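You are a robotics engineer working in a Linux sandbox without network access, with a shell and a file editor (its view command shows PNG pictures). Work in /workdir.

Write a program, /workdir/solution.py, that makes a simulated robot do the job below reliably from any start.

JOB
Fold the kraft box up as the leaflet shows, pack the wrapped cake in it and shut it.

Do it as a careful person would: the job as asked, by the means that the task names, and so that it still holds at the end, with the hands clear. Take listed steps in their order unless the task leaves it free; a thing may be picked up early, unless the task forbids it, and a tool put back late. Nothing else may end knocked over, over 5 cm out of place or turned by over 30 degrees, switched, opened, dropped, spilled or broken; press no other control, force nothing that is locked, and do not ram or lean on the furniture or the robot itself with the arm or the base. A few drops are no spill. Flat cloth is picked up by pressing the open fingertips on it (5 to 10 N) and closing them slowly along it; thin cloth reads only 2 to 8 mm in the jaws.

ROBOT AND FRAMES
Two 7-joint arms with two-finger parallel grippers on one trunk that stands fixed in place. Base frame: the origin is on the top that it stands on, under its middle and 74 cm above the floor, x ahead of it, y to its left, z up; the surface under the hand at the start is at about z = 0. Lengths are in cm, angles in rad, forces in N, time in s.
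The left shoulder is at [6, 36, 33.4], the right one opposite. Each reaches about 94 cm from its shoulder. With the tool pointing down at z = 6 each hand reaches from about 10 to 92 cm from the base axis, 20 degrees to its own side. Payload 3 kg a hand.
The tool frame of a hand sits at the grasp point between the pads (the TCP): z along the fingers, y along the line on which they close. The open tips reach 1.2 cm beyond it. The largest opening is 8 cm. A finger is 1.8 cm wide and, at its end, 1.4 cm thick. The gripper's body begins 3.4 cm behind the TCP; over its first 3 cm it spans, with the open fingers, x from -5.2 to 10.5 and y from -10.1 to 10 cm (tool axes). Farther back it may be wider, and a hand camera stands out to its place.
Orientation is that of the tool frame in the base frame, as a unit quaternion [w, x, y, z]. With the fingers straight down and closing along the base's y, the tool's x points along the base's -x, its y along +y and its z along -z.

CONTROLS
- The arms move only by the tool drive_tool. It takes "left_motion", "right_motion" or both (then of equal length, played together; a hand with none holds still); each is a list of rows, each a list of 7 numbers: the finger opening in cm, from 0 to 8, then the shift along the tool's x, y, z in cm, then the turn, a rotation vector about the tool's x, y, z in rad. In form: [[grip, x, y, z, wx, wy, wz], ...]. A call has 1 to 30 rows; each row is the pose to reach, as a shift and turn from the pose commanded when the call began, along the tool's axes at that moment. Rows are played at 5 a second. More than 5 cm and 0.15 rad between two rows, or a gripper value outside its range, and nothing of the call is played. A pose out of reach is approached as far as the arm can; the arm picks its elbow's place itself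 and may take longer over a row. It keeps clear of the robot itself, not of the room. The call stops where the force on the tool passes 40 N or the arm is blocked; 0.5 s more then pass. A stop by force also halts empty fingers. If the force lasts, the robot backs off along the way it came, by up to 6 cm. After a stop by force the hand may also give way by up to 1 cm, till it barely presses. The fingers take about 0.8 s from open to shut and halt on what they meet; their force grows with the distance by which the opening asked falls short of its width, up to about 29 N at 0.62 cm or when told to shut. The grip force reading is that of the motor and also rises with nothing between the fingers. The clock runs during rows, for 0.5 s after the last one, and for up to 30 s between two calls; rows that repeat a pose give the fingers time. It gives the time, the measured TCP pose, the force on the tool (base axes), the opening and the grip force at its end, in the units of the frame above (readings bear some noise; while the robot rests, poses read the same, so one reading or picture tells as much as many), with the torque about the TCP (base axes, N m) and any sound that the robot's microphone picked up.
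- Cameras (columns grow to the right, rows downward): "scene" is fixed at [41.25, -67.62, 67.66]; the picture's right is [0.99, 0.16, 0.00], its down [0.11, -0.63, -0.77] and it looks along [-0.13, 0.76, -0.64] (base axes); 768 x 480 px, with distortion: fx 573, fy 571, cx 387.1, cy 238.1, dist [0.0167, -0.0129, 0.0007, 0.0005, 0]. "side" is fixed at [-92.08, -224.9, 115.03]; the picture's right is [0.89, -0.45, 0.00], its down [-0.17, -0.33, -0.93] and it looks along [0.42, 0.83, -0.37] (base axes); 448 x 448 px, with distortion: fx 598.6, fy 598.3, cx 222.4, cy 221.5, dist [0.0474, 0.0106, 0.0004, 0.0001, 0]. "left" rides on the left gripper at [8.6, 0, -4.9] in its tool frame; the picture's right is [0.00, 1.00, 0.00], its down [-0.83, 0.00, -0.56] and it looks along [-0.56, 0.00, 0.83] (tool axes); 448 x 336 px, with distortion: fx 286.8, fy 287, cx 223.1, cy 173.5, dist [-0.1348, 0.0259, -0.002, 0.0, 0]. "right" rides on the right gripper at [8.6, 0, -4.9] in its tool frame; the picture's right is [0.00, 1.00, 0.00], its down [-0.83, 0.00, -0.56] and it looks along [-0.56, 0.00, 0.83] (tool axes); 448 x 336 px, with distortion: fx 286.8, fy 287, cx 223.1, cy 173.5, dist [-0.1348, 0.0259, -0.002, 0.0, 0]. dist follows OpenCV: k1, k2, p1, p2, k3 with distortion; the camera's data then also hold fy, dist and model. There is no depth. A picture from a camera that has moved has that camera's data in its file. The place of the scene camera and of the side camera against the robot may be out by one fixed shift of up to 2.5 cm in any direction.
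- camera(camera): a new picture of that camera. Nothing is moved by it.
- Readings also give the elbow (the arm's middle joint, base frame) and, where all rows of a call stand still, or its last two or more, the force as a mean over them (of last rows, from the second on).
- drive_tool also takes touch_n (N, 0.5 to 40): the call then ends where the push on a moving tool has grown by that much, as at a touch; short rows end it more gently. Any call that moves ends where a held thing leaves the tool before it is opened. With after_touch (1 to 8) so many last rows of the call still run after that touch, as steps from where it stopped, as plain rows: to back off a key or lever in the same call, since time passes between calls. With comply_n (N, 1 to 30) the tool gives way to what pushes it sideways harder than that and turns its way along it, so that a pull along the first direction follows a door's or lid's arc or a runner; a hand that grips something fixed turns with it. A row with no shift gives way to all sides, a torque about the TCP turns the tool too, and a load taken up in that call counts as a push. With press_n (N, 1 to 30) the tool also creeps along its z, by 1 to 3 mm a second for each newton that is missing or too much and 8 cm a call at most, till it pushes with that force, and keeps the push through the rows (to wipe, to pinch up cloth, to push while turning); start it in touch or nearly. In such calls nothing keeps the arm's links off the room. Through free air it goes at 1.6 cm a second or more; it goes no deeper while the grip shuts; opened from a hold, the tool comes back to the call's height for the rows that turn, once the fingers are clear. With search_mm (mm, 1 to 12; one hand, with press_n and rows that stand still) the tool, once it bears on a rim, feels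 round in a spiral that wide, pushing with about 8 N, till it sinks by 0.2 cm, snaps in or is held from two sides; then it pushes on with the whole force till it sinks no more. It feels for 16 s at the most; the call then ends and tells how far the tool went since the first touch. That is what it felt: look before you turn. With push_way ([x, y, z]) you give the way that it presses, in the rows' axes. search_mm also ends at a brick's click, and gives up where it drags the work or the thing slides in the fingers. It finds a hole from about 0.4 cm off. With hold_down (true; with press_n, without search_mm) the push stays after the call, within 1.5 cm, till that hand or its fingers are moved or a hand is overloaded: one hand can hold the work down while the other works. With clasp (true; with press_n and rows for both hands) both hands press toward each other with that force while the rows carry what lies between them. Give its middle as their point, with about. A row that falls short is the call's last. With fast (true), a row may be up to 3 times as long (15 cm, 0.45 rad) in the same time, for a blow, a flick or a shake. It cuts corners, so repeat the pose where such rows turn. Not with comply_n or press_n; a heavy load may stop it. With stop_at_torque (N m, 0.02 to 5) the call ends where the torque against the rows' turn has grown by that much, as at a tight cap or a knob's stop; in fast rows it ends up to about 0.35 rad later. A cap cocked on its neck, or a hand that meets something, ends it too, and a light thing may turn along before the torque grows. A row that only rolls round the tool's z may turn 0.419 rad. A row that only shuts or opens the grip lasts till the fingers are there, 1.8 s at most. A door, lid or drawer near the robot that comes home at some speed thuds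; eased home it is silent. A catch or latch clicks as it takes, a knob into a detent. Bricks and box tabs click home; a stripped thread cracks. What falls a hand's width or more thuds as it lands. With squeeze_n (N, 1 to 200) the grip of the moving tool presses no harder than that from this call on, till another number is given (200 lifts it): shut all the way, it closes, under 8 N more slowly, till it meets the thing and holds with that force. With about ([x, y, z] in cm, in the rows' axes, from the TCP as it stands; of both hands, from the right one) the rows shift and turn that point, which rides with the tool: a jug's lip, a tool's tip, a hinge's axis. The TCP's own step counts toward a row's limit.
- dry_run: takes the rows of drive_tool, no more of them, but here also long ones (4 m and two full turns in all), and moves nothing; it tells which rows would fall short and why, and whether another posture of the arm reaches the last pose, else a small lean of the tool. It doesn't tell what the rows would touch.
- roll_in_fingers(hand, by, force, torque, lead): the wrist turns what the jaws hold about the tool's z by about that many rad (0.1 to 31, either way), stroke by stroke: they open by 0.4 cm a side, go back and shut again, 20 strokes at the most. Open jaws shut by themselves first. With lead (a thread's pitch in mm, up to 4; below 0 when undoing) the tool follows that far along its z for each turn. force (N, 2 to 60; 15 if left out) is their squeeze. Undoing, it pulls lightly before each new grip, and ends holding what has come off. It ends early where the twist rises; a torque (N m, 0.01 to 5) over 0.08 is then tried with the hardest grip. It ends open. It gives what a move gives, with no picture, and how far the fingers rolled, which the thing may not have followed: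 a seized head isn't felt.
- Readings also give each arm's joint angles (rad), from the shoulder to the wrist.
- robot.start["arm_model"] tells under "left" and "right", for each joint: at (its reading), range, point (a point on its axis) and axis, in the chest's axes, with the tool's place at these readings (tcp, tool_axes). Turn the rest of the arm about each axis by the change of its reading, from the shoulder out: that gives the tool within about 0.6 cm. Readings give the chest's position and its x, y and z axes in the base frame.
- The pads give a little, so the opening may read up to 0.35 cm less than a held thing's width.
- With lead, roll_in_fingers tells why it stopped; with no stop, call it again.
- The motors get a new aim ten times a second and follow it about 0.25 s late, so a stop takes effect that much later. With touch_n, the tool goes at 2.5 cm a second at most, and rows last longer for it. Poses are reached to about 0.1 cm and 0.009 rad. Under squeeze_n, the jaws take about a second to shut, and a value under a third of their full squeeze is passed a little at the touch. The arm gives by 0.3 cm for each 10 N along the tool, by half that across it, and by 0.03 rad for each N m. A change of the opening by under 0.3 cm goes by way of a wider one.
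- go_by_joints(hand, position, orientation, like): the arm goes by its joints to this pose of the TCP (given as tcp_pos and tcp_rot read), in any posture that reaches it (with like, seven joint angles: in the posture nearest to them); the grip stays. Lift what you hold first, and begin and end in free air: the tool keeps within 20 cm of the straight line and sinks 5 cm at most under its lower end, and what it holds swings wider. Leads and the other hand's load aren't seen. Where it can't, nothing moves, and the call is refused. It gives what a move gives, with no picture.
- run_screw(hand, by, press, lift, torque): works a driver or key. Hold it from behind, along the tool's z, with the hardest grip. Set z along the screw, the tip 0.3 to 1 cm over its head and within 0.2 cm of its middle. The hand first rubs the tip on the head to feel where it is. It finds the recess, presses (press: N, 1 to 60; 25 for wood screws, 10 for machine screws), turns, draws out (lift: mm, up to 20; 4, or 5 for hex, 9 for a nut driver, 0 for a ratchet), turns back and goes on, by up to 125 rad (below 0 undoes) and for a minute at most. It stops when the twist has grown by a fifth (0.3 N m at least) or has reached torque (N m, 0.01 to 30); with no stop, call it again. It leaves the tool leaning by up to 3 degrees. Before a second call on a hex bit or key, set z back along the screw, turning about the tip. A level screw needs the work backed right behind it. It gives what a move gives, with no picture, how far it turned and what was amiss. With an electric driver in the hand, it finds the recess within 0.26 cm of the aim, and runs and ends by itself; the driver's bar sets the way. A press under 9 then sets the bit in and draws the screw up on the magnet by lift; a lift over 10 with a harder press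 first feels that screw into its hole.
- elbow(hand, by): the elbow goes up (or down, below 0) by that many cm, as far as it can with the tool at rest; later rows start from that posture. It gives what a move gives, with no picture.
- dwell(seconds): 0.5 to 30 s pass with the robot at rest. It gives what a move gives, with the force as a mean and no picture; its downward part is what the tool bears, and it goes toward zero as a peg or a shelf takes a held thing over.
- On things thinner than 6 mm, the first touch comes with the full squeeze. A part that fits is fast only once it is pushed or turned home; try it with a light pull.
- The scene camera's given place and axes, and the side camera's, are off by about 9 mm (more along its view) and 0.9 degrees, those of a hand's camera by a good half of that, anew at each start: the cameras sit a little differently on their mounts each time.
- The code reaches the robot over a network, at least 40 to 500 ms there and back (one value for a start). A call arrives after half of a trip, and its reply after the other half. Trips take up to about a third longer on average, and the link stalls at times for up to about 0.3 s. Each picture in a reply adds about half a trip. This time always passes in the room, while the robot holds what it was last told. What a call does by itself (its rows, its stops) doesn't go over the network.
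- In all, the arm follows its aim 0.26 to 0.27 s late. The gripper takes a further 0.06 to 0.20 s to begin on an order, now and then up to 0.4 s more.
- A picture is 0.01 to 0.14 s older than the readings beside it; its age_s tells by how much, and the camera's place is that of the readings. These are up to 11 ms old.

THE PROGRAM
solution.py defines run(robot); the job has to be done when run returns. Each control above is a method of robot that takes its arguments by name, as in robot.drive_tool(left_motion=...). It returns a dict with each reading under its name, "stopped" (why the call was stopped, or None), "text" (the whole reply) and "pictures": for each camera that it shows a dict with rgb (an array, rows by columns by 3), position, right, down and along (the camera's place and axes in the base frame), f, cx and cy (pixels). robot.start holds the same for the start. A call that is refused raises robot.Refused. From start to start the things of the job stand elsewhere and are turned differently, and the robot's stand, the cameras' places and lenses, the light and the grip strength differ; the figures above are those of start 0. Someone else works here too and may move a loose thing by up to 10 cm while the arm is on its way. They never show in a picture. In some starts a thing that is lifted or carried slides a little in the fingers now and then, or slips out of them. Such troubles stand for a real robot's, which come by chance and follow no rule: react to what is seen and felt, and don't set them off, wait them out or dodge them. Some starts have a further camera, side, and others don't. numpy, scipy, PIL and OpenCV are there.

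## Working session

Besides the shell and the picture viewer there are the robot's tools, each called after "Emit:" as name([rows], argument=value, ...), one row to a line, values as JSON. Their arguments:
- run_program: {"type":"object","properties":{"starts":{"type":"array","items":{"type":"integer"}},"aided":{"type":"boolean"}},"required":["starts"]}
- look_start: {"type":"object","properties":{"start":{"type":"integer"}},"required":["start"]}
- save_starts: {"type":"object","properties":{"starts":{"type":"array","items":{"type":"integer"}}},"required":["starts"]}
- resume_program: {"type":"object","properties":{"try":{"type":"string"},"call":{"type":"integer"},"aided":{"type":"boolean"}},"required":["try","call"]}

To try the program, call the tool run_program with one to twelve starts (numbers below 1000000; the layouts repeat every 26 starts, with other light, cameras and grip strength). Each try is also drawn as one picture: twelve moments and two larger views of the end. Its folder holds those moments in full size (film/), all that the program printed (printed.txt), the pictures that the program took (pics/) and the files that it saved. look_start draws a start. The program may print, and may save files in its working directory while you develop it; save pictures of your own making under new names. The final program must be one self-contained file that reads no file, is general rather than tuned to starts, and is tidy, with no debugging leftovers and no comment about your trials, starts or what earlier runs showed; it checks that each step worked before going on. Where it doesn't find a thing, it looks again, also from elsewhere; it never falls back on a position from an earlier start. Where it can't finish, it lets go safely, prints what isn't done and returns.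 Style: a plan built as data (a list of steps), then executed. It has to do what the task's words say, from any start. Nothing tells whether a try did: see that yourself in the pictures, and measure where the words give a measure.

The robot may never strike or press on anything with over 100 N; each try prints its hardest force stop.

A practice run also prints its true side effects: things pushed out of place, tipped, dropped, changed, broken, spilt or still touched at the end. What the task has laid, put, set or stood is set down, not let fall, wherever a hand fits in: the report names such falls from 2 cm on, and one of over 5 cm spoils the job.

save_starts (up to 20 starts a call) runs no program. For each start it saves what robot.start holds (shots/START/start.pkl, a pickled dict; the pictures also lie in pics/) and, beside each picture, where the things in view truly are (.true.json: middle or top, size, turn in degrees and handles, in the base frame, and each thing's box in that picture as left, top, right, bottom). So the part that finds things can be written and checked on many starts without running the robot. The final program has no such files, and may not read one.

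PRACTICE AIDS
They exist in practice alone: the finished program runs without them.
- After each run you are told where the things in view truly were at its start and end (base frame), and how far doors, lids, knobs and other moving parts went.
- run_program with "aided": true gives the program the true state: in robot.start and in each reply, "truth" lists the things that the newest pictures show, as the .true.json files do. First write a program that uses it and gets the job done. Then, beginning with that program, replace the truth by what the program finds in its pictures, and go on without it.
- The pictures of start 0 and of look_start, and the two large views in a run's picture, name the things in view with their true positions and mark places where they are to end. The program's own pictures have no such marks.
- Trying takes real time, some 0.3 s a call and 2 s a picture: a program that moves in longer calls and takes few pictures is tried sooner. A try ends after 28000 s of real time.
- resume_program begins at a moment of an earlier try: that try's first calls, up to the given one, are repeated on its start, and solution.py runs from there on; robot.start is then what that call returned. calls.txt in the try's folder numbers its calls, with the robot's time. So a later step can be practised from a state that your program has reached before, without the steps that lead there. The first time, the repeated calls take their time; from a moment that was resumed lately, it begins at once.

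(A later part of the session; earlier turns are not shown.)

```bash
cd /workdir && cat src/c_ops.py
```

```text
# ---------------------------------------------------------------- the folds, as data
# A fold is a list of moves in the box frame. A move is (kind, paths, options); paths gives each of the
# roles 'work' and 'hold' its waypoints (position, axes, opening).

TIP, FINGER_X, FINGER_Y = 1.23, 0.9, 1.45
BOTH = 1, -1
FOOTING = rect(-6, 6, -4, 4)
PINCHES = {'front': [(0, 0, 1), (0, 0, -1), (1, 30, 1), (-1, 30, 1)],
           'tuck': [(0, 0, 1), (0, 0, -1), (1, 25, 1), (-1, 25, 1), (1, 25, -1), (-1, 25, -1)]}
PRESSES = [(u, v, yaw) for u, v in ((0, 0), (0, 19), (0, -9.5), (12, 0), (-12, 0), (19.5, 0), (-19.5, 0))
           for yaw in (0, 90, 180, 270)]
# Ways to hold the blank down beside the working hand: turn, lean, side of the camera, sideways shift.
STAYS = sorted({(s * yaw, lean, flip, s * off) for s in BOTH for yaw, lean, flips, off in (
    (0, 10, BOTH, 0), (0, 25, BOTH, 0), (0, 40, [-1], 0), (30, 10, BOTH, 0), (30, 40, [-1], 0),
    (30, 40, [-1], -3.5), (55, 25, BOTH, 0), (55, 25, [1], -3.5)) for flip in flips})


def move(kind, options=None, **paths):
    return kind, {role: p if isinstance(p, list) else [p] for role, p in paths.items()}, options or {}


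def pause(seconds):
    return move('wait', dict(seconds=seconds))


def fold(moves, states, after, grasp=None, ground=FOOTING, void=(), mishaps=(), trust=0.04):
    """states: the crease angles that the card passes through; after: those it ends with, or else mishaps;
    grasp: how the other hand holds the box meanwhile; ground, void: points that must and must not be over the table;
    trust: how much it counts for the outcome that the moves went through."""
    ground, void = (np.array([(*point[:2], 0) for point in points], float) for points in (ground, void))
    return dict(moves=moves, states=states, after=after, grasp=grasp, ground=ground, void=void, mishaps=mishaps, trust=trust)


def rest(angle):
    """The angle that a crease springs back to."""
    return round(0.62 * (angle - 10))


def shifted(way, by, opening=None):
    return way[0] + by, way[1], way[2] if opening is None else opening


def backed(way, by, opening=None):
    return shifted(way, -by * way[1][:, 2], opening)


def on_panel(angles, name, point, z, x, opening=0):
    """A waypoint that is fixed to a panel; point, z and x are given as the blank lies flat."""
    R, t = hinged(angles)[name]
    return R @ point + t, R @ tool(z, x), opening


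def chain(back, pitch, heading):
    """Crease angles from the slopes of the back wall, the lid and the tuck flap."""
    return {'back': back, 'lid': pitch - back, 'tuck': heading - pitch}


def while_held(state, flap):
    if flap == 'front':
        return {'front': 90}
    if state.get('back', 0) < 30:
        return chain(0, 0, 68)
    return chain(84, 3, 68)


def pinch_way(angles, flap, end, lean, flip):
    """The jaws on a raised flap: at its middle, or toward one end and leaning away over it."""
    _, crease, way, _ = PANELS[flap]
    depth, off = (6.6 if end else 6.3, 5.5) if flap == 'front' else (5.1 if end else 4.7, 4.3)
    along = (end or 1) * EU
    return on_panel(angles, flap, crease + depth * way + end * off * EU, -sin(lean) * along - cos(lean) * way, flip * along)


def press_way(u, v, yaw):
    """An edge of the shut fingers on the flat card."""
    R = tool(-UP, vec(cos(yaw), sin(yaw), 0)) @ turn(rad(15) * EU)
    return vec(u, v, CARD) - R @ vec(0, FINGER_Y, TIP), R, 0


def grasp_way(state, grasp):
    return press_way(*grasp) if grasp in PRESSES else pinch_way(while_held(state, grasp[0]), *grasp)


def pinch_path(state, grasp):
    """The waypoints from a free flap to the flap as it is held; the first has the jaws at a slant that they can take."""
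    flap, held = grasp[0], while_held(state, grasp[0])
    free = {name: state.get(name, 0) for name in held}
    slope = sum(free.values())
    near = {**free, flap: free[flap] + np.clip(slope, 62, 105) - slope}
    path = [pinch_way({n: near[n] + k * (held[n] - near[n]) for n in held}, *grasp) for k in np.linspace(0, 1, 5)]
    return [(pinch_way(free, *grasp)[0], *path[0][1:]), *path]


def hand_gap(way, points):
    """Gap between the body of a hand and raised points of the card."""
    centres, points = way[0] + HAND[2:, :3] @ way[1].T, points[points[:, 2] > 1]
    return (cKDTree(points).query(centres)[0] - HAND[2:, 3]).min()


def rolled(way, side, angle, pivot):
    """A waypoint that rides on the box as its one side is lifted about a line pivot cm toward the other."""
    R, at = turn(-side * rad(angle) * EV), -side * pivot * EU
    return at + R @ (way[0] - at), R @ way[1], way[2]


def nose_on(angles, name, along, flip):
    """Gives the waypoints that put the side of the shut fingers behind a flap, r cm from its crease."""
    parent, crease, way, _ = PANELS[name]
    Rp, tp = hinged(angles)[parent]

    def nose(angle, r, lean=22, lift=0.0):
        R = tool(-sin(lean) * way - cos(lean) * UP, flip * way)
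        corner = (r * cos(angle) + 0.1 * sin(angle)) * way + (r * sin(angle) - 0.1 * cos(angle) + lift) * UP
        return Rp @ (crease + along + corner - R @ vec(-flip * FINGER_X, 0, TIP)) + tp, Rp @ R, 0

    return nose


def jaws_at(way, flip, point, across, lean, opening):
    """Jaws that close along way and lean out along it; point lies on the line of their tips, across cm beyond its middle."""
    z, y = -sin(lean) * way - cos(lean) * UP, cos(lean) * way - sin(lean) * UP
    return point - TIP * z - across * y, tool(z, flip * np.cross(way, UP)), opening


def astride(way, flip, near, far):
    """Jaws that have one fingertip on each of two points."""
    lean = np.degrees(np.arctan2(near[2] - far[2], (far - near) @ way))
    return jaws_at(way, flip, (near + far) / 2, 0, lean, norm(far - near))


def leave(nose, angle):
    return move('go', work=[nose(a, 4.5) for a in np.linspace(angle - 20, angle / 2 - 15, 4)] + [nose(angle / 2 - 5, 11, 10)])


def lift_flap(state, name, share, flip, how, overhang):
    """Hold the blank down and push a flap upright with the side of the fingers. They get under its edge
    where it juts out over the table or is raised already; else they first draw it up by pushing on it."""
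    _, crease, way, _ = PANELS[name]
    edge, goal, along = (WALL, 105, 6 * share) if name == 'front' else (TUCK, 112, 4.4 * share)
    hold_turn, hold_lean, hold_flip, off = how
    off *= -way[1]
    if 'back' in state or state.get(name, 0) > 35 or abs(along + off) > 6.1 or overhang and name != 'front':
        return None
    nose, away = nose_on({}, name, along * EU, flip), yawed(rad(hold_turn)) @ -way
    R = tool(-sin(hold_lean) * away - cos(hold_lean) * UP, hold_flip * away)
    stay = crease + (along + off) * EU - 11.2 * way + CARD * UP - R @ vec(hold_flip * FINGER_X, 0, TIP), R, 4
    ground, void, force = [*FOOTING, crease + 3 * way, crease - 12 * way], [], 12
    stroke = [(9, edge - 0.6, 22), (40, edge - 1.66, 22), (50, edge - 2, 22), (100, 3.8, 22)]
    if overhang:
        ground, void, force = rect(-6, 6, 2, 6), [crease + 4.5 * way + (along + 1.5 * s) * EU for s in BOTH], 18
        stroke = [(9, edge - 0.6, 36), (40, edge - 0.95, 32), (60, edge - 1.9, 25), (100, 3.8, 22)]
        under = [nose(-15, edge + 2, 40), nose(-13, edge - 0.4, 40), nose(-6, edge - 0.6, 38), nose(2, edge - 0.6, 34)]
        start = [move('enter', work=nose(0, edge + 2.5, 40, 6)), move('feel', dict(force=10), work=under)]
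    elif state.get(name, 0) > 10:
        start = [move('enter', work=nose(0, edge + 1.5, lift=10)), move('go', work=nose(9, edge + 1.2))]
    else:
        force, start = 27, [
            move('enter', work=nose(0, edge + 0.9, 0, 7)),
            move('settle', work=[nose(0, edge + 0.8, 0, lift) for lift in (0.7, 0.25, 0.05)]),
            move('catch', dict(force=12.5), work=nose(0, edge - 0.65, 0, 0.05)),
            move('go', work=[nose(a, edge - 0.65, 0, 0.05) for a in np.linspace(7, 42, 6)]),
            move('go', work=[nose(0, edge + 1.5, 10, 5), nose(9, edge + 1.2)])]
    angles, *shape = zip(*stroke)
    over = [nose(a, *(np.interp(a, angles, values) for values in shape)) for a in np.linspace(9, goal, goal // 7)]
    moves = [move('enter', hold=shifted(stay, 7 * UP)), move('press', dict(force=force), hold=stay), *start,
             move('go', work=over), pause(4), leave(nose, goal), move('go', hold=shifted(stay, 8 * UP))]
    states = [{**state, name: a} for a in (0, 45, 90, goal)]
    if hand_gap(stay, card_points(*states[1:])) > 0.8:
        return fold(moves, states[:3], {name: rest(goal)}, None, ground, void, [{name: 22}])


def raise_walls(state, pinch, along, flip):
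    """Fold the front wall flat and hold the base by it; push the lid up to it by the tuck flap, so the back wall folds."""
    grasp, nose = ('tuck', *pinch), nose_on({}, 'front', along * EU, flip)

    def tuck(back, pitch, heading):
        return pinch_way(chain(back, pitch, heading), *grasp)

    def taut(angle):
        return shifted(tuck(angle, angle, 56 + 0.6 * angle), vec(0, 0.7, 0.5 * sin(angle)))

    top = 84 if state.get('front', 0) > 68 else 70  # a lid that has been bent the wrong way needs a sharper crease beside it
    over = [(b, max(b - 136, -12), 62) for b in (60, 75, 90, 105, 120, 130, 138)]
    moves = [
        move('enter', work=nose(30, WALL + 0.8, 3, 7)),
        move('go', work=[nose(30, WALL + 0.8, 3, -0.8), *(nose(a, WALL, 3, -1.2) for a in (45, 60, 75, 90))]
             + [nose(a, 5, (a - 84) / 3) for a in range(100, 151, 10)]),
        move('bear', dict(force=13), work=[]),
        move('draw', hold=[taut(a) for a in (3, 3, 3, 10, 20, 30, 40)]),
        move('draw', hold=[taut(a) for a in np.linspace(50, top, 4)]),
        pause(3.5),
        move('go', dict(step=4.9), hold=[*map(taut, range(top - 10, 19, -10)), taut(12), tuck(27, 1, 58)]),
        move('go', dict(step=1), hold=tuck(45, -12, 60)),
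        move('go', dict(step=1.5), hold=[tuck(*k) for k in over]),
        pause(5),
        move('go', hold=[tuck(b, 3, 68) for b in (120, 105, 84)]),
        move('lift', work=[]),
        move('go', work=[nose(a, 4.5, (a - 80) / 3) for a in (145, 120, 95, 80)] + [nose(85, 11, 0)])]
    front = {'front': 95, **{('front ear', s): -35 for s in BOTH}}
    after = {**front, **chain(66, -11, 49)}
    states = [state, {**state, 'front': 90, **chain(top, top, 98)}, {**state, **after}]
    if state.get('back', 0) < 50 and all(state.get((name, s), 0) < 65 for name in ('front ear', 'back ear') for s in BOTH):
        return fold(moves, states, after, grasp, [*FOOTING, (0, 6)], mishaps=[front, {**front, **chain(25, -15, 48)}, after])


def turn_ear(state, pinch, wall, s, flip):
    """Take an ear between the fingers from above and turn it well past square."""
    name, w = (wall + ' ear', s), 1 if wall == 'back' else -1
    now = state.get(name, 0)

    def fork(angle, opening=0, lift=0):
        point = vec(s * (EAR_U + 4.2), w * (HALF_V + 5.4 + lift), 0)
        return on_panel({wall: 88, name: angle}, name, point, -w * EV, flip * s * EU, opening)

    moves = [
        move('go', hold=pinch_way(chain(87, 3, 68), 'tuck', *pinch)),
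        move('enter', work=fork(now, 5, 8)),
        move('feel', dict(force=10), work=fork(now, 5)),
        move('pinch', dict(force=10), work=fork(now)),
        move('feel', dict(force=18), work=[fork(a) for a in np.linspace(now, 140, 10)[1:]]),
        move('check', work=[]),
        pause(5),
        move('go', work=[fork(a) for a in (125, 110, 95, 82)] + [fork(82, 2.5)] * 3 + [fork(82, 2.5, 6)])]
    if now < 65 and state.get(('outer', s), 0) < 80:
        states = [{**state, **while_held(state, 'tuck')}]
        return fold(moves, states, {name: 81}, ('tuck', *pinch), mishaps=[{name: 35}, {name: 81}], trust=0.4)


def roll_side(state, pinch, s, flip):
    """Tip the box to get under a side's three panels, curl them over the ears and squeeze the inner wall home."""
    def at(u, z):
        return vec(s * u, 0, z)

    def inner(outer, heading, r):
        mid = (outer + heading) / 2
        return at(HALF_U + WALL * cos(outer) + TOP * cos(mid) + r * cos(heading) + 0.1 * sin(heading),
                  0.1 + WALL * sin(outer) + TOP * sin(mid) + r * sin(heading) - 0.1 * cos(heading))

    def vee(outer, heading, r, height):
        return astride(s * EU, flip, inner(outer, heading, r), at(HALF_U + height * cos(outer) + 0.1, 0.1 + height * sin(outer)))

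    jaws = partial(jaws_at, s * EU, flip)
    grasp = ('tuck', *pinch)
    stay = pinch_way(chain(83, 22, 75), *grasp)
    lifts = [(8, jaws(at(21, 3.5), 4, 30, 8)), (4, jaws(at(20.6, 5), 4, 30, 8)), (0, jaws(inner(24, 42, 5.2), 4, 28, 8))]
    curl = [jaws(inner(o, h, 5), g / 2, 25, g) for o, h, g in ((36, 62, 8), (48, 84, 7), (60, 108, 6), (72, 132, 5), (82, 155, 4))]
    again = [jaws(inner(o, h, 5), -3.5 - FINGER_Y, 40, 7) for o, h in ((45, 85), (58, 110), (68, 132))]
    squeeze = [vee(*k) for k in ((76, 152, 4.5, 5.7), (85, 180, 4.3, 5), (89, 210, 4.3, 4), (90, 240, 4.3, 3.3), (90, 258, 4.3, 3.1))]
    home = jaws(at(HALF_U - TOP / 2, 3.4), 0, 0, 0.1)
    behind = [jaws(at(20, 15), -5, 35, 7), jaws(at(19, 10), -5, 40, 7)]
    scoop = [
        move('go', hold=stay),
        move('travel', work=jaws(at(26.5, 9), 4, 30, 8)),
        move('go', hold=rolled(stay, s, 10, 11)),
        move('settle', work=jaws(at(24.5, 4.5), 4, 30, 8)),
        move('go', dict(step=1.5), work=[jaws(at(23, 1.6), 4, 30, 8), jaws(at(21.1, 1.6), 4, 30, 8)]),
        move('go', dict(step=1.5), work=[w for _, w in lifts], hold=[rolled(stay, s, a, 11) for a, _ in lifts]),
        *[move('go', dict(step=1.5), work=w) for w in curl],
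        pause(2),
        move('go', work=[curl[-2], curl[-3], jaws(at(17, 11), 3.5, 25, 7), jaws(at(19, 16), 3.5, 30, 7), *behind])]
    moves = [
        *(scoop if state.get(('outer', s), 0) < 35 else [move('go', hold=stay), move('travel', work=behind[1])]),
        *[move('go', dict(step=1.5), work=w) for w in again],
        *[move('go', dict(step=1), work=w) for w in squeeze],
        move('click', work=home),
        move('go', work=[shifted(home, 0, 3), shifted(home, 0, 3), shifted(home, 9 * UP, 3)]),
        move('go', hold=grasp_way(state, grasp))]
    held = {**state, **while_held(state, 'tuck')}
    shut = {'back': 85, 'lid': -85, 'front': 85, **{(name, s): 90 for name in ('outer', 'top', 'inner', 'front ear', 'back ear')}}
    mishaps = [dict(zip([('outer', s), ('top', s), ('inner', s)], angles))
               for angles in ((2, 30, 0), (20, 8, 3), (48, 22, 5), (50, 30, 60), (79, 65, 110))]
    mishaps[0].update({(ear, s): 64 for ear in ('front ear', 'back ear')})  # an ear that has sprung out keeps the wall down
    if state.get(('outer', s), 0) < 80:
        states = [held, {**held, ('outer', s): 10}, {**held, ('outer', s): 40, ('top', s): 15}]
        return fold(moves, states, shut, grasp, mishaps=mishaps, trust=0.6)


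def fold_wing(state, pinch, s, flip):
    """Hold the lid out level by the tuck flap, and push a wing so far over that it springs back to square."""
    held, name = {**state, **while_held(state, 'tuck')}, ('wing', s)
    nose = nose_on(held, name, 17.3 * EV, flip)
    over = [nose(a, 4.2, np.interp(a, [30, 90, 160], [45, 25, 19])) for a in np.linspace(-20, 160, 16)]
    under = [nose(a, r, 45) for a, r in ((-25, WING + 2.5), (-35, WING + 0.7), (-38, 5.3))]
    moves = [move('enter', work=nose(0, WING + 2.5, 45, 4)), move('go', dict(step=2), work=under + over),
             pause(4), leave(nose, 160)]
    if state.get(name, 0) < 85:
        return fold(moves, [held, {**held, name: 90}], {name: 93}, ('tuck', *pinch), mishaps=[{name: 45}, {name: 93}])


def cake_grip(along, flip, lean=0, askew=0):
    """The jaws across the cake, in the cake's frame."""
    return vec(0, along, CAKE_GRIP), yawed(rad(askew)) @ tool(-UP, flip * EV) @ turn(rad(lean) * EV), 8


def lower_cake(state, flip):
    """Set the cake down in the middle of the box."""
    grip = vec(0, 0.1, CARD + CAKE_GRIP), tool(-UP, flip * EU), 0
    moves = [move('travel', work=shifted(grip, 9.5 * UP)), move('set down', work=shifted(grip, 0, 6.6)),
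             move('go', work=shifted(grip, 11 * UP, 6.6))]
    if 'cake' not in state:
        return fold(moves, [state], {'cake': 1})


def shut_lid(state, flip):
    """Swing the lid up by its tuck flap; then ride it down between the jaws, which bend the flap in behind the front wall."""
    def out(angle):
        return vec(0, cos(angle), sin(angle))

    def on_lid(pitch, from_end):
        return vec(0, HALF_V, 0.1) + WALL * out(85) + (LID - from_end) * out(pitch) + 0.1 * out(pitch - 90)

    def on_tuck(pitch, bend, r, off=0.0):
        return on_lid(pitch, 0) - 0.1 * out(pitch - 90) + r * out(pitch + bend) + (0.1 + off) * out(pitch + bend - 90)

    def shove(pitch, bend, r, lean):
        off = FINGER_Y / 2 * abs(sin(pitch + bend + lean))
        return jaws_at(EV, flip, on_tuck(pitch, bend, r, off), -4 - FINGER_Y / 2, lean, 8)

    def ride(pitch, bend, from_end, r):
        return astride(EV, flip, on_tuck(pitch, bend, r), on_lid(pitch, from_end))

    def push(pitch, from_end, lean):
        return jaws_at(EV, flip, on_lid(pitch, from_end), 4, lean, 8)

    def slowly(*ways):
        return [move('go', dict(step=0.7), work=list(ways))]

    swing = [shove(p, 57 + p / 10, np.interp(p, [0, 70, 106], [3.8, 4.3, 5.6]), max(25, 40 - p / 3)) for p in range(2, 107, 13)]
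    behind = shifted(swing[0], 2.5 * EV)
    moves = [
        move('enter', work=backed(behind, 7)),
        move('go', work=behind),
        *slowly(*swing),
        *slowly(*(ride(*k) for k in ((114, 70, 3.4, 5.2), (120, 82, 4.2, 5.3), (125, 96, 4.6, 5.3), (129, 109, 4.8, 5.3)))),
        pause(3),
        *slowly(*(ride(pitch, 109, 4.8, 5.3) for pitch in (135, 141, 146))),
        *slowly(ride(153, 107, 5.5, 4.1)),
        *slowly(*(push(*k) for k in ((158, 6, -6), (165, 5.5, 0), (172, 4, 0)))),
        move('touch', dict(force=6), work=push(184, 3, 0)),
        pause(8),
        move('go', work=shifted(push(180, 3, 0), 9 * UP))]
    after = {'lid': 95, 'tuck': 85}
    if state['back'] + state['lid'] < 170:
        states = [state, {**state, 'lid': 5}, {**state, **after}]
        return fold(moves, states, after, mishaps=[*({'lid': angle} for angle in (-40, 0, 35, 65)), after])


def above_table(job):
    ways = [way for _, paths, _ in job['moves'] for path in paths.values() for way in path]
    return len(job['void']) or min((p[2] + HAND[2:, :3] @ R[2] - HAND[2:, 3]).min() for p, R, _ in ways) > 0


def variants(build, state, *choices):
    return [dict(job, choice=c) for c in product(*choices) if (job := build(state, *c)) and above_table(job)]
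```

```bash
cd /workdir && cat src/d_plan.py
```

```text
# ---------------------------------------------------------------- where and how to work

AMPLE, SCANT = 2.2, -0.5
SHELF_DEPTH, SHELF_HEIGHT = 24, 74
NUDGES = np.array([(0, 0, 0), (0, -1.3, 0), (0.7, -0.5, 0.02), (-0.7, -0.5, -0.02), (0, 0.5, 0)])
NO_CARD = cKDTree(-99 * UP[None])


def park_way(hand):
    return vec(32, 48 * SIDE[hand], 36), tool(-UP, -EU), 8


def grasps_in(state):
    """The ways to hold the box: by an upright flap that a hand can get at, else by pressing on it."""
    found = []
    for flap, ways in PINCHES.items():
        if state.get(flap, 0) > 35:
            points = card_points(state)
            found += [(flap, *way) for way in ways if hand_gap(pinch_path(state, (flap, *way))[0], points) > 0]
    return found or PRESSES


def can_slide(state, grasp):
    """The loaded box is too heavy to be led by its lid."""
    return grasp[0] == 'front' or 'cake' not in state


def key_frames(moves, first):
    """The pairs of hand poses that a fold passes through, the most different first; a parked hand is left out."""
    now, frames = dict(first), []
    for _, paths, _ in moves:
        for ways in zip(*paths.values()):
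            now.update(zip(paths, ways))
            frames.append(dict(now))
    marks = np.array([[np.r_[f[r][0], 12 * f[r][1].ravel()] if r in f else np.full(12, 99.0) for r in ('work', 'hold')]
                      for f in frames])
    chosen, far = [], norm(marks - marks[0], axis=-1).max(-1) % 200 + 1e3
    while far.max() > 2.5:
        chosen.append(far.argmax())
        far = np.minimum(far, norm(marks - marks[chosen[-1]], axis=-1).max(-1))
    return [frames[i] for i in chosen]


class Room:
    """What stands about on the table, and how much room that leaves to the card and the arms (cm)."""

    def __init__(self, low=(-44, -66), high=(58, 66), edges=None, things=()):
        """low, high: the walls; edges: the table's along x, once it has been seen; things: name -> (place, size)."""
        self.low, self.high, self.edges, self.things = vec(*low), vec(*high), edges, dict(things)
        self.parked = {h: posture(h, *park_way(h)[:2])[2] for h in SIDE}

    def without_cake(self):
        return Room(self.low, self.high, self.edges, {k: v for k, v in self.things.items() if k != 'cake'})

    def things_gap(self, P):
        """Distance of points to the walls, a shelf along them and the things; an unseen table may bear tall things anywhere."""
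        x, y = (np.minimum(P[..., i] - self.low[i], self.high[i] - P[..., i]) for i in (0, 1))
        d = np.minimum(np.minimum(x, y), np.maximum(x - SHELF_DEPTH, SHELF_HEIGHT - P[..., 2]))
        for name, (place, size) in self.things.items():
            d = np.minimum(d, block_gap(P, place, size, sloped=name == 'leaflet'))
        return d if self.edges else np.minimum(d, P[..., 2] - LEAFLET[2])

    def on_table(self, places, points):
        x = placed(places, points)[..., 0]
        return np.minimum(x.min(-1) - self.edges[0], self.edges[1] - x.max(-1))

    def card_room(self, places, points):
        room = np.empty(len(places))
        for i in range(0, len(places), 2000):
            P = placed(places[i:i + 2000], points)
            room[i:i + 2000] = np.minimum(self.things_gap(P).min(-1), body_gap(P[:, points[:, 2] > 0.5]).min(-1, initial=99) + 0.5)
        return 0.6 + 0.8 * room

    def clearance(self, hand, S):
        """Distance of an arm's spheres to the robot's body and the things."""
        return (np.minimum(body_gap(S, SIDE[hand]), self.things_gap(S)) - RADII)[..., :-2].min(-1)

    def arm_room(self, hand, p, R):
        q, spare, S = posture(hand, p, R)
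        return np.minimum(spare, self.clearance(hand, S)), S, q

    def frame_room(self, places, ways):
        """Room for hands whose waypoints are given in the box frame; a hand without one is parked."""
        room, spheres = np.full(len(places), np.inf), dict(self.parked)
        for hand, (p, R, _) in ways.items():
            mine, spheres[hand], _ = self.arm_room(hand, *posed(places, p, R))
            room = np.minimum(room, mine)
        live = room > -1
        left, right = (S[live] if S.ndim == 3 else S for S in spheres.values())
        room[live] = np.minimum(room[live], arm_gap(left, right, RADII + SWAY))
        return room

    def entry_room(self, places, state, hand, grasp):
        """Room for a hand on its way into a grasp."""
        first = press_way(*grasp) if grasp in PRESSES else pinch_path(state, grasp)[0]
        return np.minimum(*(self.arm_room(hand, *posed(places, *way[:2]))[0] for way in (first, backed(first, 7))))

    def exit_room(self, places, state):
        """Room for the best of the grasps by which the box could be moved on."""
        return np.max([np.minimum(self.frame_room(places, {hand: grasp_way(state, grasp)}),
                                  self.entry_room(places, state, hand, grasp))
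                       for hand, grasp in product(SIDE, grasps_in(state)) if can_slide(state, grasp)], 0)

    def fold_room(self, places, room, job, worker, state, least=SCANT):
        """Room for a fold at each place; room is what the card alone has there."""
        hands = {'work': worker, 'hold': OTHER[worker]}
        room = np.minimum.reduce([room, self.on_table(places, job['ground']),
                                  *(-self.on_table(places, point[None]) for point in job['void'])])
        for frame in key_frames(job['moves'], {'hold': grasp_way(state, job['grasp'])} if job['grasp'] else {}):
            live = np.flatnonzero(room > least)
            if len(live):
                ways = {hands[role]: way for role, way in frame.items()}
                room[live] = np.minimum(room[live], self.frame_room(places[live], ways))
        return room

    def rehearse(self, places, job, worker, state):
        """Room for a fold at each place, in the postures that the arms come into as they follow their tools."""
        hands, room = {'work': worker, 'hold': OTHER[worker]}, np.full(len(places), np.inf)
        at, q, spheres = {}, {}, dict(self.parked)
        first = [move('enter', hold=grasp_way(state, job['grasp']))] if job['grasp'] else []
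        for kind, paths, _ in first + job['moves']:
            for ways in zip(*paths.values()):
                for hand, way in zip(map(hands.get, paths), ways):
                    if kind in ('enter', 'travel'):
                        q[hand] = posture(hand, *posed(places, *way[:2]))[0]
                    else:
                        for p, R, _ in between(at[hand], way, strides(at[hand], way, 4, 0.2)):
                            q[hand] = follow(hand, q[hand], *posed(places, p, R))
                    at[hand], spheres[hand] = way, forward(hand, q[hand])[2]
                    room = np.minimum.reduce([room, spare_reach(q[hand]), self.clearance(hand, spheres[hand])])
                room = np.minimum(room, arm_gap(*spheres.values(), RADII + SWAY))
        return room

    def steady_room(self, places, job, worker, state):
        """The rehearsed room at each place; less where a small error in the place would cost much of it."""
        near = places[:, None] + NUDGES @ np.swapaxes(yawed(places[:, 2]), 1, 2)
        room = self.rehearse(near.reshape(-1, 3), job, worker, state).reshape(len(places), -1)
        return (room + 1.4 * NUDGES.any(1)).min(1)

    def cake_access(self, places, points):
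        """Room that the card leaves to a hand that is to pick the cake up."""
        if 'cake' not in self.things:
            return np.inf
        return 0.4 * (norm((placed(places, points) - self.things['cake'][0])[..., :2], axis=-1).min(-1) - 9)


def shortfall(room):
    return np.maximum(AMPLE - room, 0) ** 2


class Routes:
    """The cheapest ways to slide the card from its place to any other, with changes of grasp."""

    def __init__(self, room, place, state, held, shunned=()):
        """held: the present grasp; shunned: grasps and folds that have failed."""
        self.room, self.state, self.shunned, self.flat = room, state, shunned, grasps_in(state) == PRESSES
        self.points = card_points(state)
        self.grasps = list(product(SIDE, grasps_in(state)))
        self.least = min(0.3, self.card_room(place[None])[0] - 0.7)
        steps = np.arange(-4, 41, 2.0) + place[0] % 2, np.arange(-31, 31, 2.0) + (place[1] + 1) % 2
        grid = np.stack(np.meshgrid(*steps, place[2] + rad(np.arange(0, 10 if self.flat else 360, 10)), indexing='ij'), -1)
        self.places = grid.reshape(-1, 3)
        self.start = np.argmin(norm(self.places - place, axis=1))
        self.places[self.start] = place
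        n, card = len(self.places), self.card_room(self.places)
        live = np.flatnonzero(card > self.least)
        index = np.arange(n).reshape(grid.shape[:3])
        a = np.r_[index[1:].ravel(), index[:, 1:].ravel(), index.ravel()]
        b = np.r_[index[:-1].ravel(), index[:, :-1].ravel(), np.roll(index, 1, 2).ravel()]
        rows, columns, costs = [], [], []
        for k, grasp in enumerate(self.grasps, 1):
            arm = np.full(n, -np.inf)
            arm[live] = self.grasp_room(self.places[live], grasp)
            good, cost = arm > 0.3, 0.2 + 0.1 * shortfall(np.maximum(np.minimum(arm, card), -5))
            link, takes = good[a] & good[b] & can_slide(state, grasp[1]), np.flatnonzero(good)
            takes = takes[room.entry_room(self.places[takes], state, *grasp) > 0]
            rows += [k * n + a[link], takes]
            columns += [k * n + b[link], k * n + takes]
            costs += [(cost[a] + cost[b])[link] / 2, 3 + 5 * cost[takes] + 15 * shunned.count(grasp)]
        first = self.start + (n * self.layer(held) if held in self.grasps else 0)
        graph = sparse.csr_matrix((np.hstack([9, *costs]), (np.hstack([first, *rows]), np.hstack([self.start, *columns]))),
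                                  shape=(n * (len(self.grasps) + 1),) * 2)
        cost, self.before = dijkstra(graph, False, first, return_predecessors=True)
        self.cost = cost.reshape(-1, n)

    def card_room(self, places):
        ground = np.pad(rect(-3, 3, -3, 9 if self.flat else 3), ((0, 0), (0, 1)))
        return np.minimum(self.room.card_room(places, self.points), self.room.on_table(places, ground))

    def grasp_room(self, places, grasp):
        way = grasp_way(self.state, grasp[1])
        room = self.room.frame_room(places, {grasp[0]: way})
        return np.minimum(room, self.room.on_table(places, way[0][None]) - 4) if self.flat else room

    def layer(self, grasp):
        return 1 + self.grasps.index(grasp) if grasp else 0

    def legs(self, goal, grasp):
        """The way to a place as a list of (grasp, places), with needless corners cut."""
        n, nodes = len(self.places), [self.layer(grasp) * len(self.places) + goal]
        while self.before[nodes[-1]] >= 0:
            nodes.append(self.before[nodes[-1]])
        return [(self.grasps[k - 1], self.straightened(self.grasps[k - 1], self.places[[i % n for i in run]]))
                for k, run in groupby(nodes[::-1], lambda i: i // n) if k]

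    def straightened(self, grasp, places):
        def room(P):
            return np.minimum(self.card_room(P), self.grasp_room(P, grasp))

        places[:, 2] = np.unwrap(places[:, 2])
        had, path, i = np.minimum(room(places), AMPLE), [places[:1]], 0
        while i < len(places) - 1:
            for j in range(len(places) - 1, i, -1):
                line = np.linspace(places[i], places[j], 2 + int(norm((places[j] - places[i]) * [1, 1, 16]) / 1.5))[1:]
                if j == i + 1 or room(line).min() > had[i:j + 1].min() - 0.2:
                    break
            path.append(line)
            i = j
        return np.concatenate(path)


def choose(routes, jobs, reluctance=1, favoured=SIDE):
    """The variant of a fold, the working hand and the place that leave most room for least sliding about."""
    def price(live, spare):
        return np.where(spare > SCANT, effort[live] + 6 * shortfall(spare), np.inf)

    best, room, cards = (np.inf,), routes.room, {}
    reached = np.flatnonzero(np.isfinite(routes.cost).any(0))
    places = routes.places[reached]
    for job, worker in product(jobs, SIDE):
        key, grasp = repr(job['states']), (OTHER[worker], job['grasp']) if job['grasp'] else None
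        if grasp and grasp not in routes.grasps:
            continue
        if key not in cards:
            cards[key] = room.card_room(places, card_points(*job['states']))
            if 'cake' in job['after'] or routes.flat:
                cards[key] = np.minimum(cards[key], room.exit_room(places, {**routes.state, **job['after']}) - 1)
            if 'cake' in job['after']:
                cards[key] = np.minimum(cards[key], room.cake_access(places, routes.points))
        effort = reluctance * (routes.cost[routes.layer(grasp), reached] + 60 * (worker not in favoured))
        effort += 15 * routes.shunned.count((worker, job['choice']))
        live = np.flatnonzero(price(..., cards[key]) < best[0])
        if not len(live):
            continue
        spare = room.fold_room(places[live], cards[key][live], job, worker, routes.state)
        cost = price(live, spare)
        few = np.argsort(cost)[:min(60, (cost < best[0]).sum())]
        if len(few):
            live, spare = live[few], np.minimum(spare[few], room.steady_room(places[live[few]], job, worker, routes.state))
            cost = price(live, spare)
            if cost.min() < best[0]:
                best = cost.min(), job, worker, grasp, reached[live[cost.argmin()]], spare[cost.argmin()]
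    if len(best) == 1:
        raise Failed('there is no place with room for it')
    _, job, worker, grasp, goal, spare = best
    return job, worker, routes.legs(goal, grasp), spare


def detours(hand, ends, count, random):
    """Postures to pass through between two others: drawn back or up from either, and high over the way between."""
    share = np.r_[np.arange(count) % 2, random.random(count)][:, None]
    p, R, _ = forward(hand, ends[0] + share * (ends[1] - ends[0]))
    up = random.random((count, 1))
    p[:count] += random.uniform(2, 15, (count, 1)) * (up * UP - (1 - up) * R[:count, :, 2]) + random.normal(0, 1.5, (count, 3))
    p[count:] += random.normal(0, 10, (count, 3)) + 10 * UP
    R[count::2] = yawed(random.uniform(-np.pi, np.pi, len(R[count::2]))) @ tool(-UP, EU)
    q = np.r_[posture(hand, p, R)[0], ends[np.arange(count) % 2] + random.normal(0, 0.25, (count, 7))]
    return q[spare_reach(q) > 0]


def clear_way(hand, ends, gaps, random, direct=True):
    """Postures from one end to the other, joined by straight runs in joint space that keep clear of everything.

    gaps(q) gives the arm's distance to each kind of obstacle; close to an end it may be as small as it is there."""
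    def free(q):
        far = norm((q[:, None] - ends) * ARM_LEVER, axis=-1, keepdims=True)
        return (gaps(q) > np.minimum(want, (had - 0.2 + slope * far).min(1))).all(-1)

    had = gaps(ends)
    for want, slope, count in ((4, 0.2, 20), (2.5, 0.15, 30), (2, 0.1, 50), (1.2, 0.05, 80), (0.6, 0.02, 120)):
        stops = detours(hand, ends, count, random)
        nodes, checked = np.r_[ends, stops[free(stops)]], set()
        lengths = norm((nodes[:, None] - nodes) * ARM_LEVER, axis=-1) + 20
        lengths[0, 1] = lengths[1, 0] = lengths[0, 1] * direct
        for _ in range(5 * count):
            before, path = dijkstra(lengths, indices=1, return_predecessors=True)[1], [0]
            while before[path[-1]] >= 0:
                path.append(before[path[-1]])
            if len(path) == 1:
                break
            for i, j in zip(path, path[1:]):
                if (i, j) not in checked and not free(np.linspace(nodes[i], nodes[j], int(lengths[i, j] / 2))).all():
                    lengths[i, j] = lengths[j, i] = 0
                    break
                checked.add((i, j))
            else:
                return nodes[path]
    raise Blocked('there is no clear way for an arm')


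def doorstep(hand, q, gaps):
    """A posture with more room about it than q, from which the tool can be driven straight to where it is at q."""
    p, R, _ = forward(hand, q[None])
    ways = unit(np.array([way for way in product((-1, 0, 1), repeat=3) if any(way)]))
    Q, free, least, best = np.tile(q, (len(ways), 1)), True, np.minimum(gaps(q[None]), 2) - 0.2, (-np.inf, q)
    for distance in range(2, 13, 2):
        Q = follow(hand, Q, p + distance * ways, R)
        room, miss = gaps(Q), norm(forward(hand, Q)[0] - p - distance * ways, axis=1)
        free &= (room > least).all(1) & (spare_reach(Q) > 0) & (miss < 0.2)
        worth = np.where(free, np.minimum(room.min(1), 5) - 0.1 * distance, -np.inf)
        if worth.max() > best[0]:
            best = worth.max(), Q[worth.argmax()]
    return best[1]


def hops(hand, a, b):
    """Postures that cut a run in joint space into hops that take the tool little off the straight line."""
    p = forward(hand, np.linspace(a, b, 9))[0]
    if norm(p - np.linspace(p[0], p[-1], 9), axis=1).max() < 12 and p[:, 2].min() > p[[0, -1], 2].min() - 3.5:
        return [b]
    return hops(hand, a, (a + b) / 2) + hops(hand, (a + b) / 2, b)


def headroom(card, places):
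    """How far the card keeps off the space above the cake and the fingers beside it, at each of the cake's places."""
    return cKDTree(card.data[:, :2]).query(placed(places, ring(6, 6.3, 0))[..., :2])[0].min(-1) - 1.5


def cake_room(room, card, hand, places, grip):
    """Room for a hand that has a grip on the cake, at each of the cake's places."""
    way = cake_grip(*grip)
    spare = np.minimum(*(room.frame_room(places, {hand: w}) for w in (way, backed(way, 5))))
    body = way[0] + HAND[2:, :3] @ way[1].T
    near = (card.query(placed(places, body))[0] - HAND[2:, 3]).min(-1)
    return np.minimum(spare, np.minimum(near, (body[:, 2] - HAND[2:, 3]).min() + 0.5))


def best_grip(room, card, place, hands, slanted):
    """The grip that picks the cake up with most room; a slanted one will do only to shift it."""
    grips = product((0, 2, -2, 3.5, -3.5), BOTH, range(-36, 37, 9), (0, 20, -20)) if slanted else product([0], BOTH, [0], [0])
    options = []
    for hand, grip in product(hands, list(grips)):
        spare = cake_room(room, card, hand, place[None], grip)[0]
        options.append((6 * shortfall(spare) + grip[0] ** 2 / 3 + abs(grip[2]) / 20 + abs(grip[3]) / 8, spare, hand, grip))
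    return min(options)[1:]


def resting_place(room, card, place, first, grip, second):
    """A free place on the way to the box where one hand can set the cake down from a slanted grip and a hand can take it upright."""
    steps = np.arange(-30, 61, 2.5), np.arange(-80, 81, 2.5), place[2] + rad(np.arange(-180, 180, 20))
    places = np.stack(np.meshgrid(*steps), -1).reshape(-1, 3)
    rim = np.pad(around(rect(-4.2, 4.2, -6.3, 6.3), 4.2), ((0, 0), (0, 1)), constant_values=1)
    places = places[room.on_table(places, rim) > 2]
    P = placed(places, rim)
    free = np.minimum(np.minimum(room.things_gap(P), body_gap(P) - 2).min(-1), headroom(card, places))
    places, free = places[free > 1], free[free > 1]
    upright = np.maximum(*(cake_room(room, card, second, places, (0, flip)) for flip in BOTH))
    spare = np.minimum.reduce([free, upright - 1, cake_room(room, card, first, places, grip)])
    if spare.max(initial=-1) < 0:
        raise Failed('there is no free place to take a new grip on the cake')
    way = norm((places - place) * [1, 1, 8], axis=1) + 0.6 * card.query(places * [1, 1, 0])[0] + 150 * (places[:, 0] < 4)
    return places[np.argmin(6 * shortfall(spare) + 0.1 * way)]
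```

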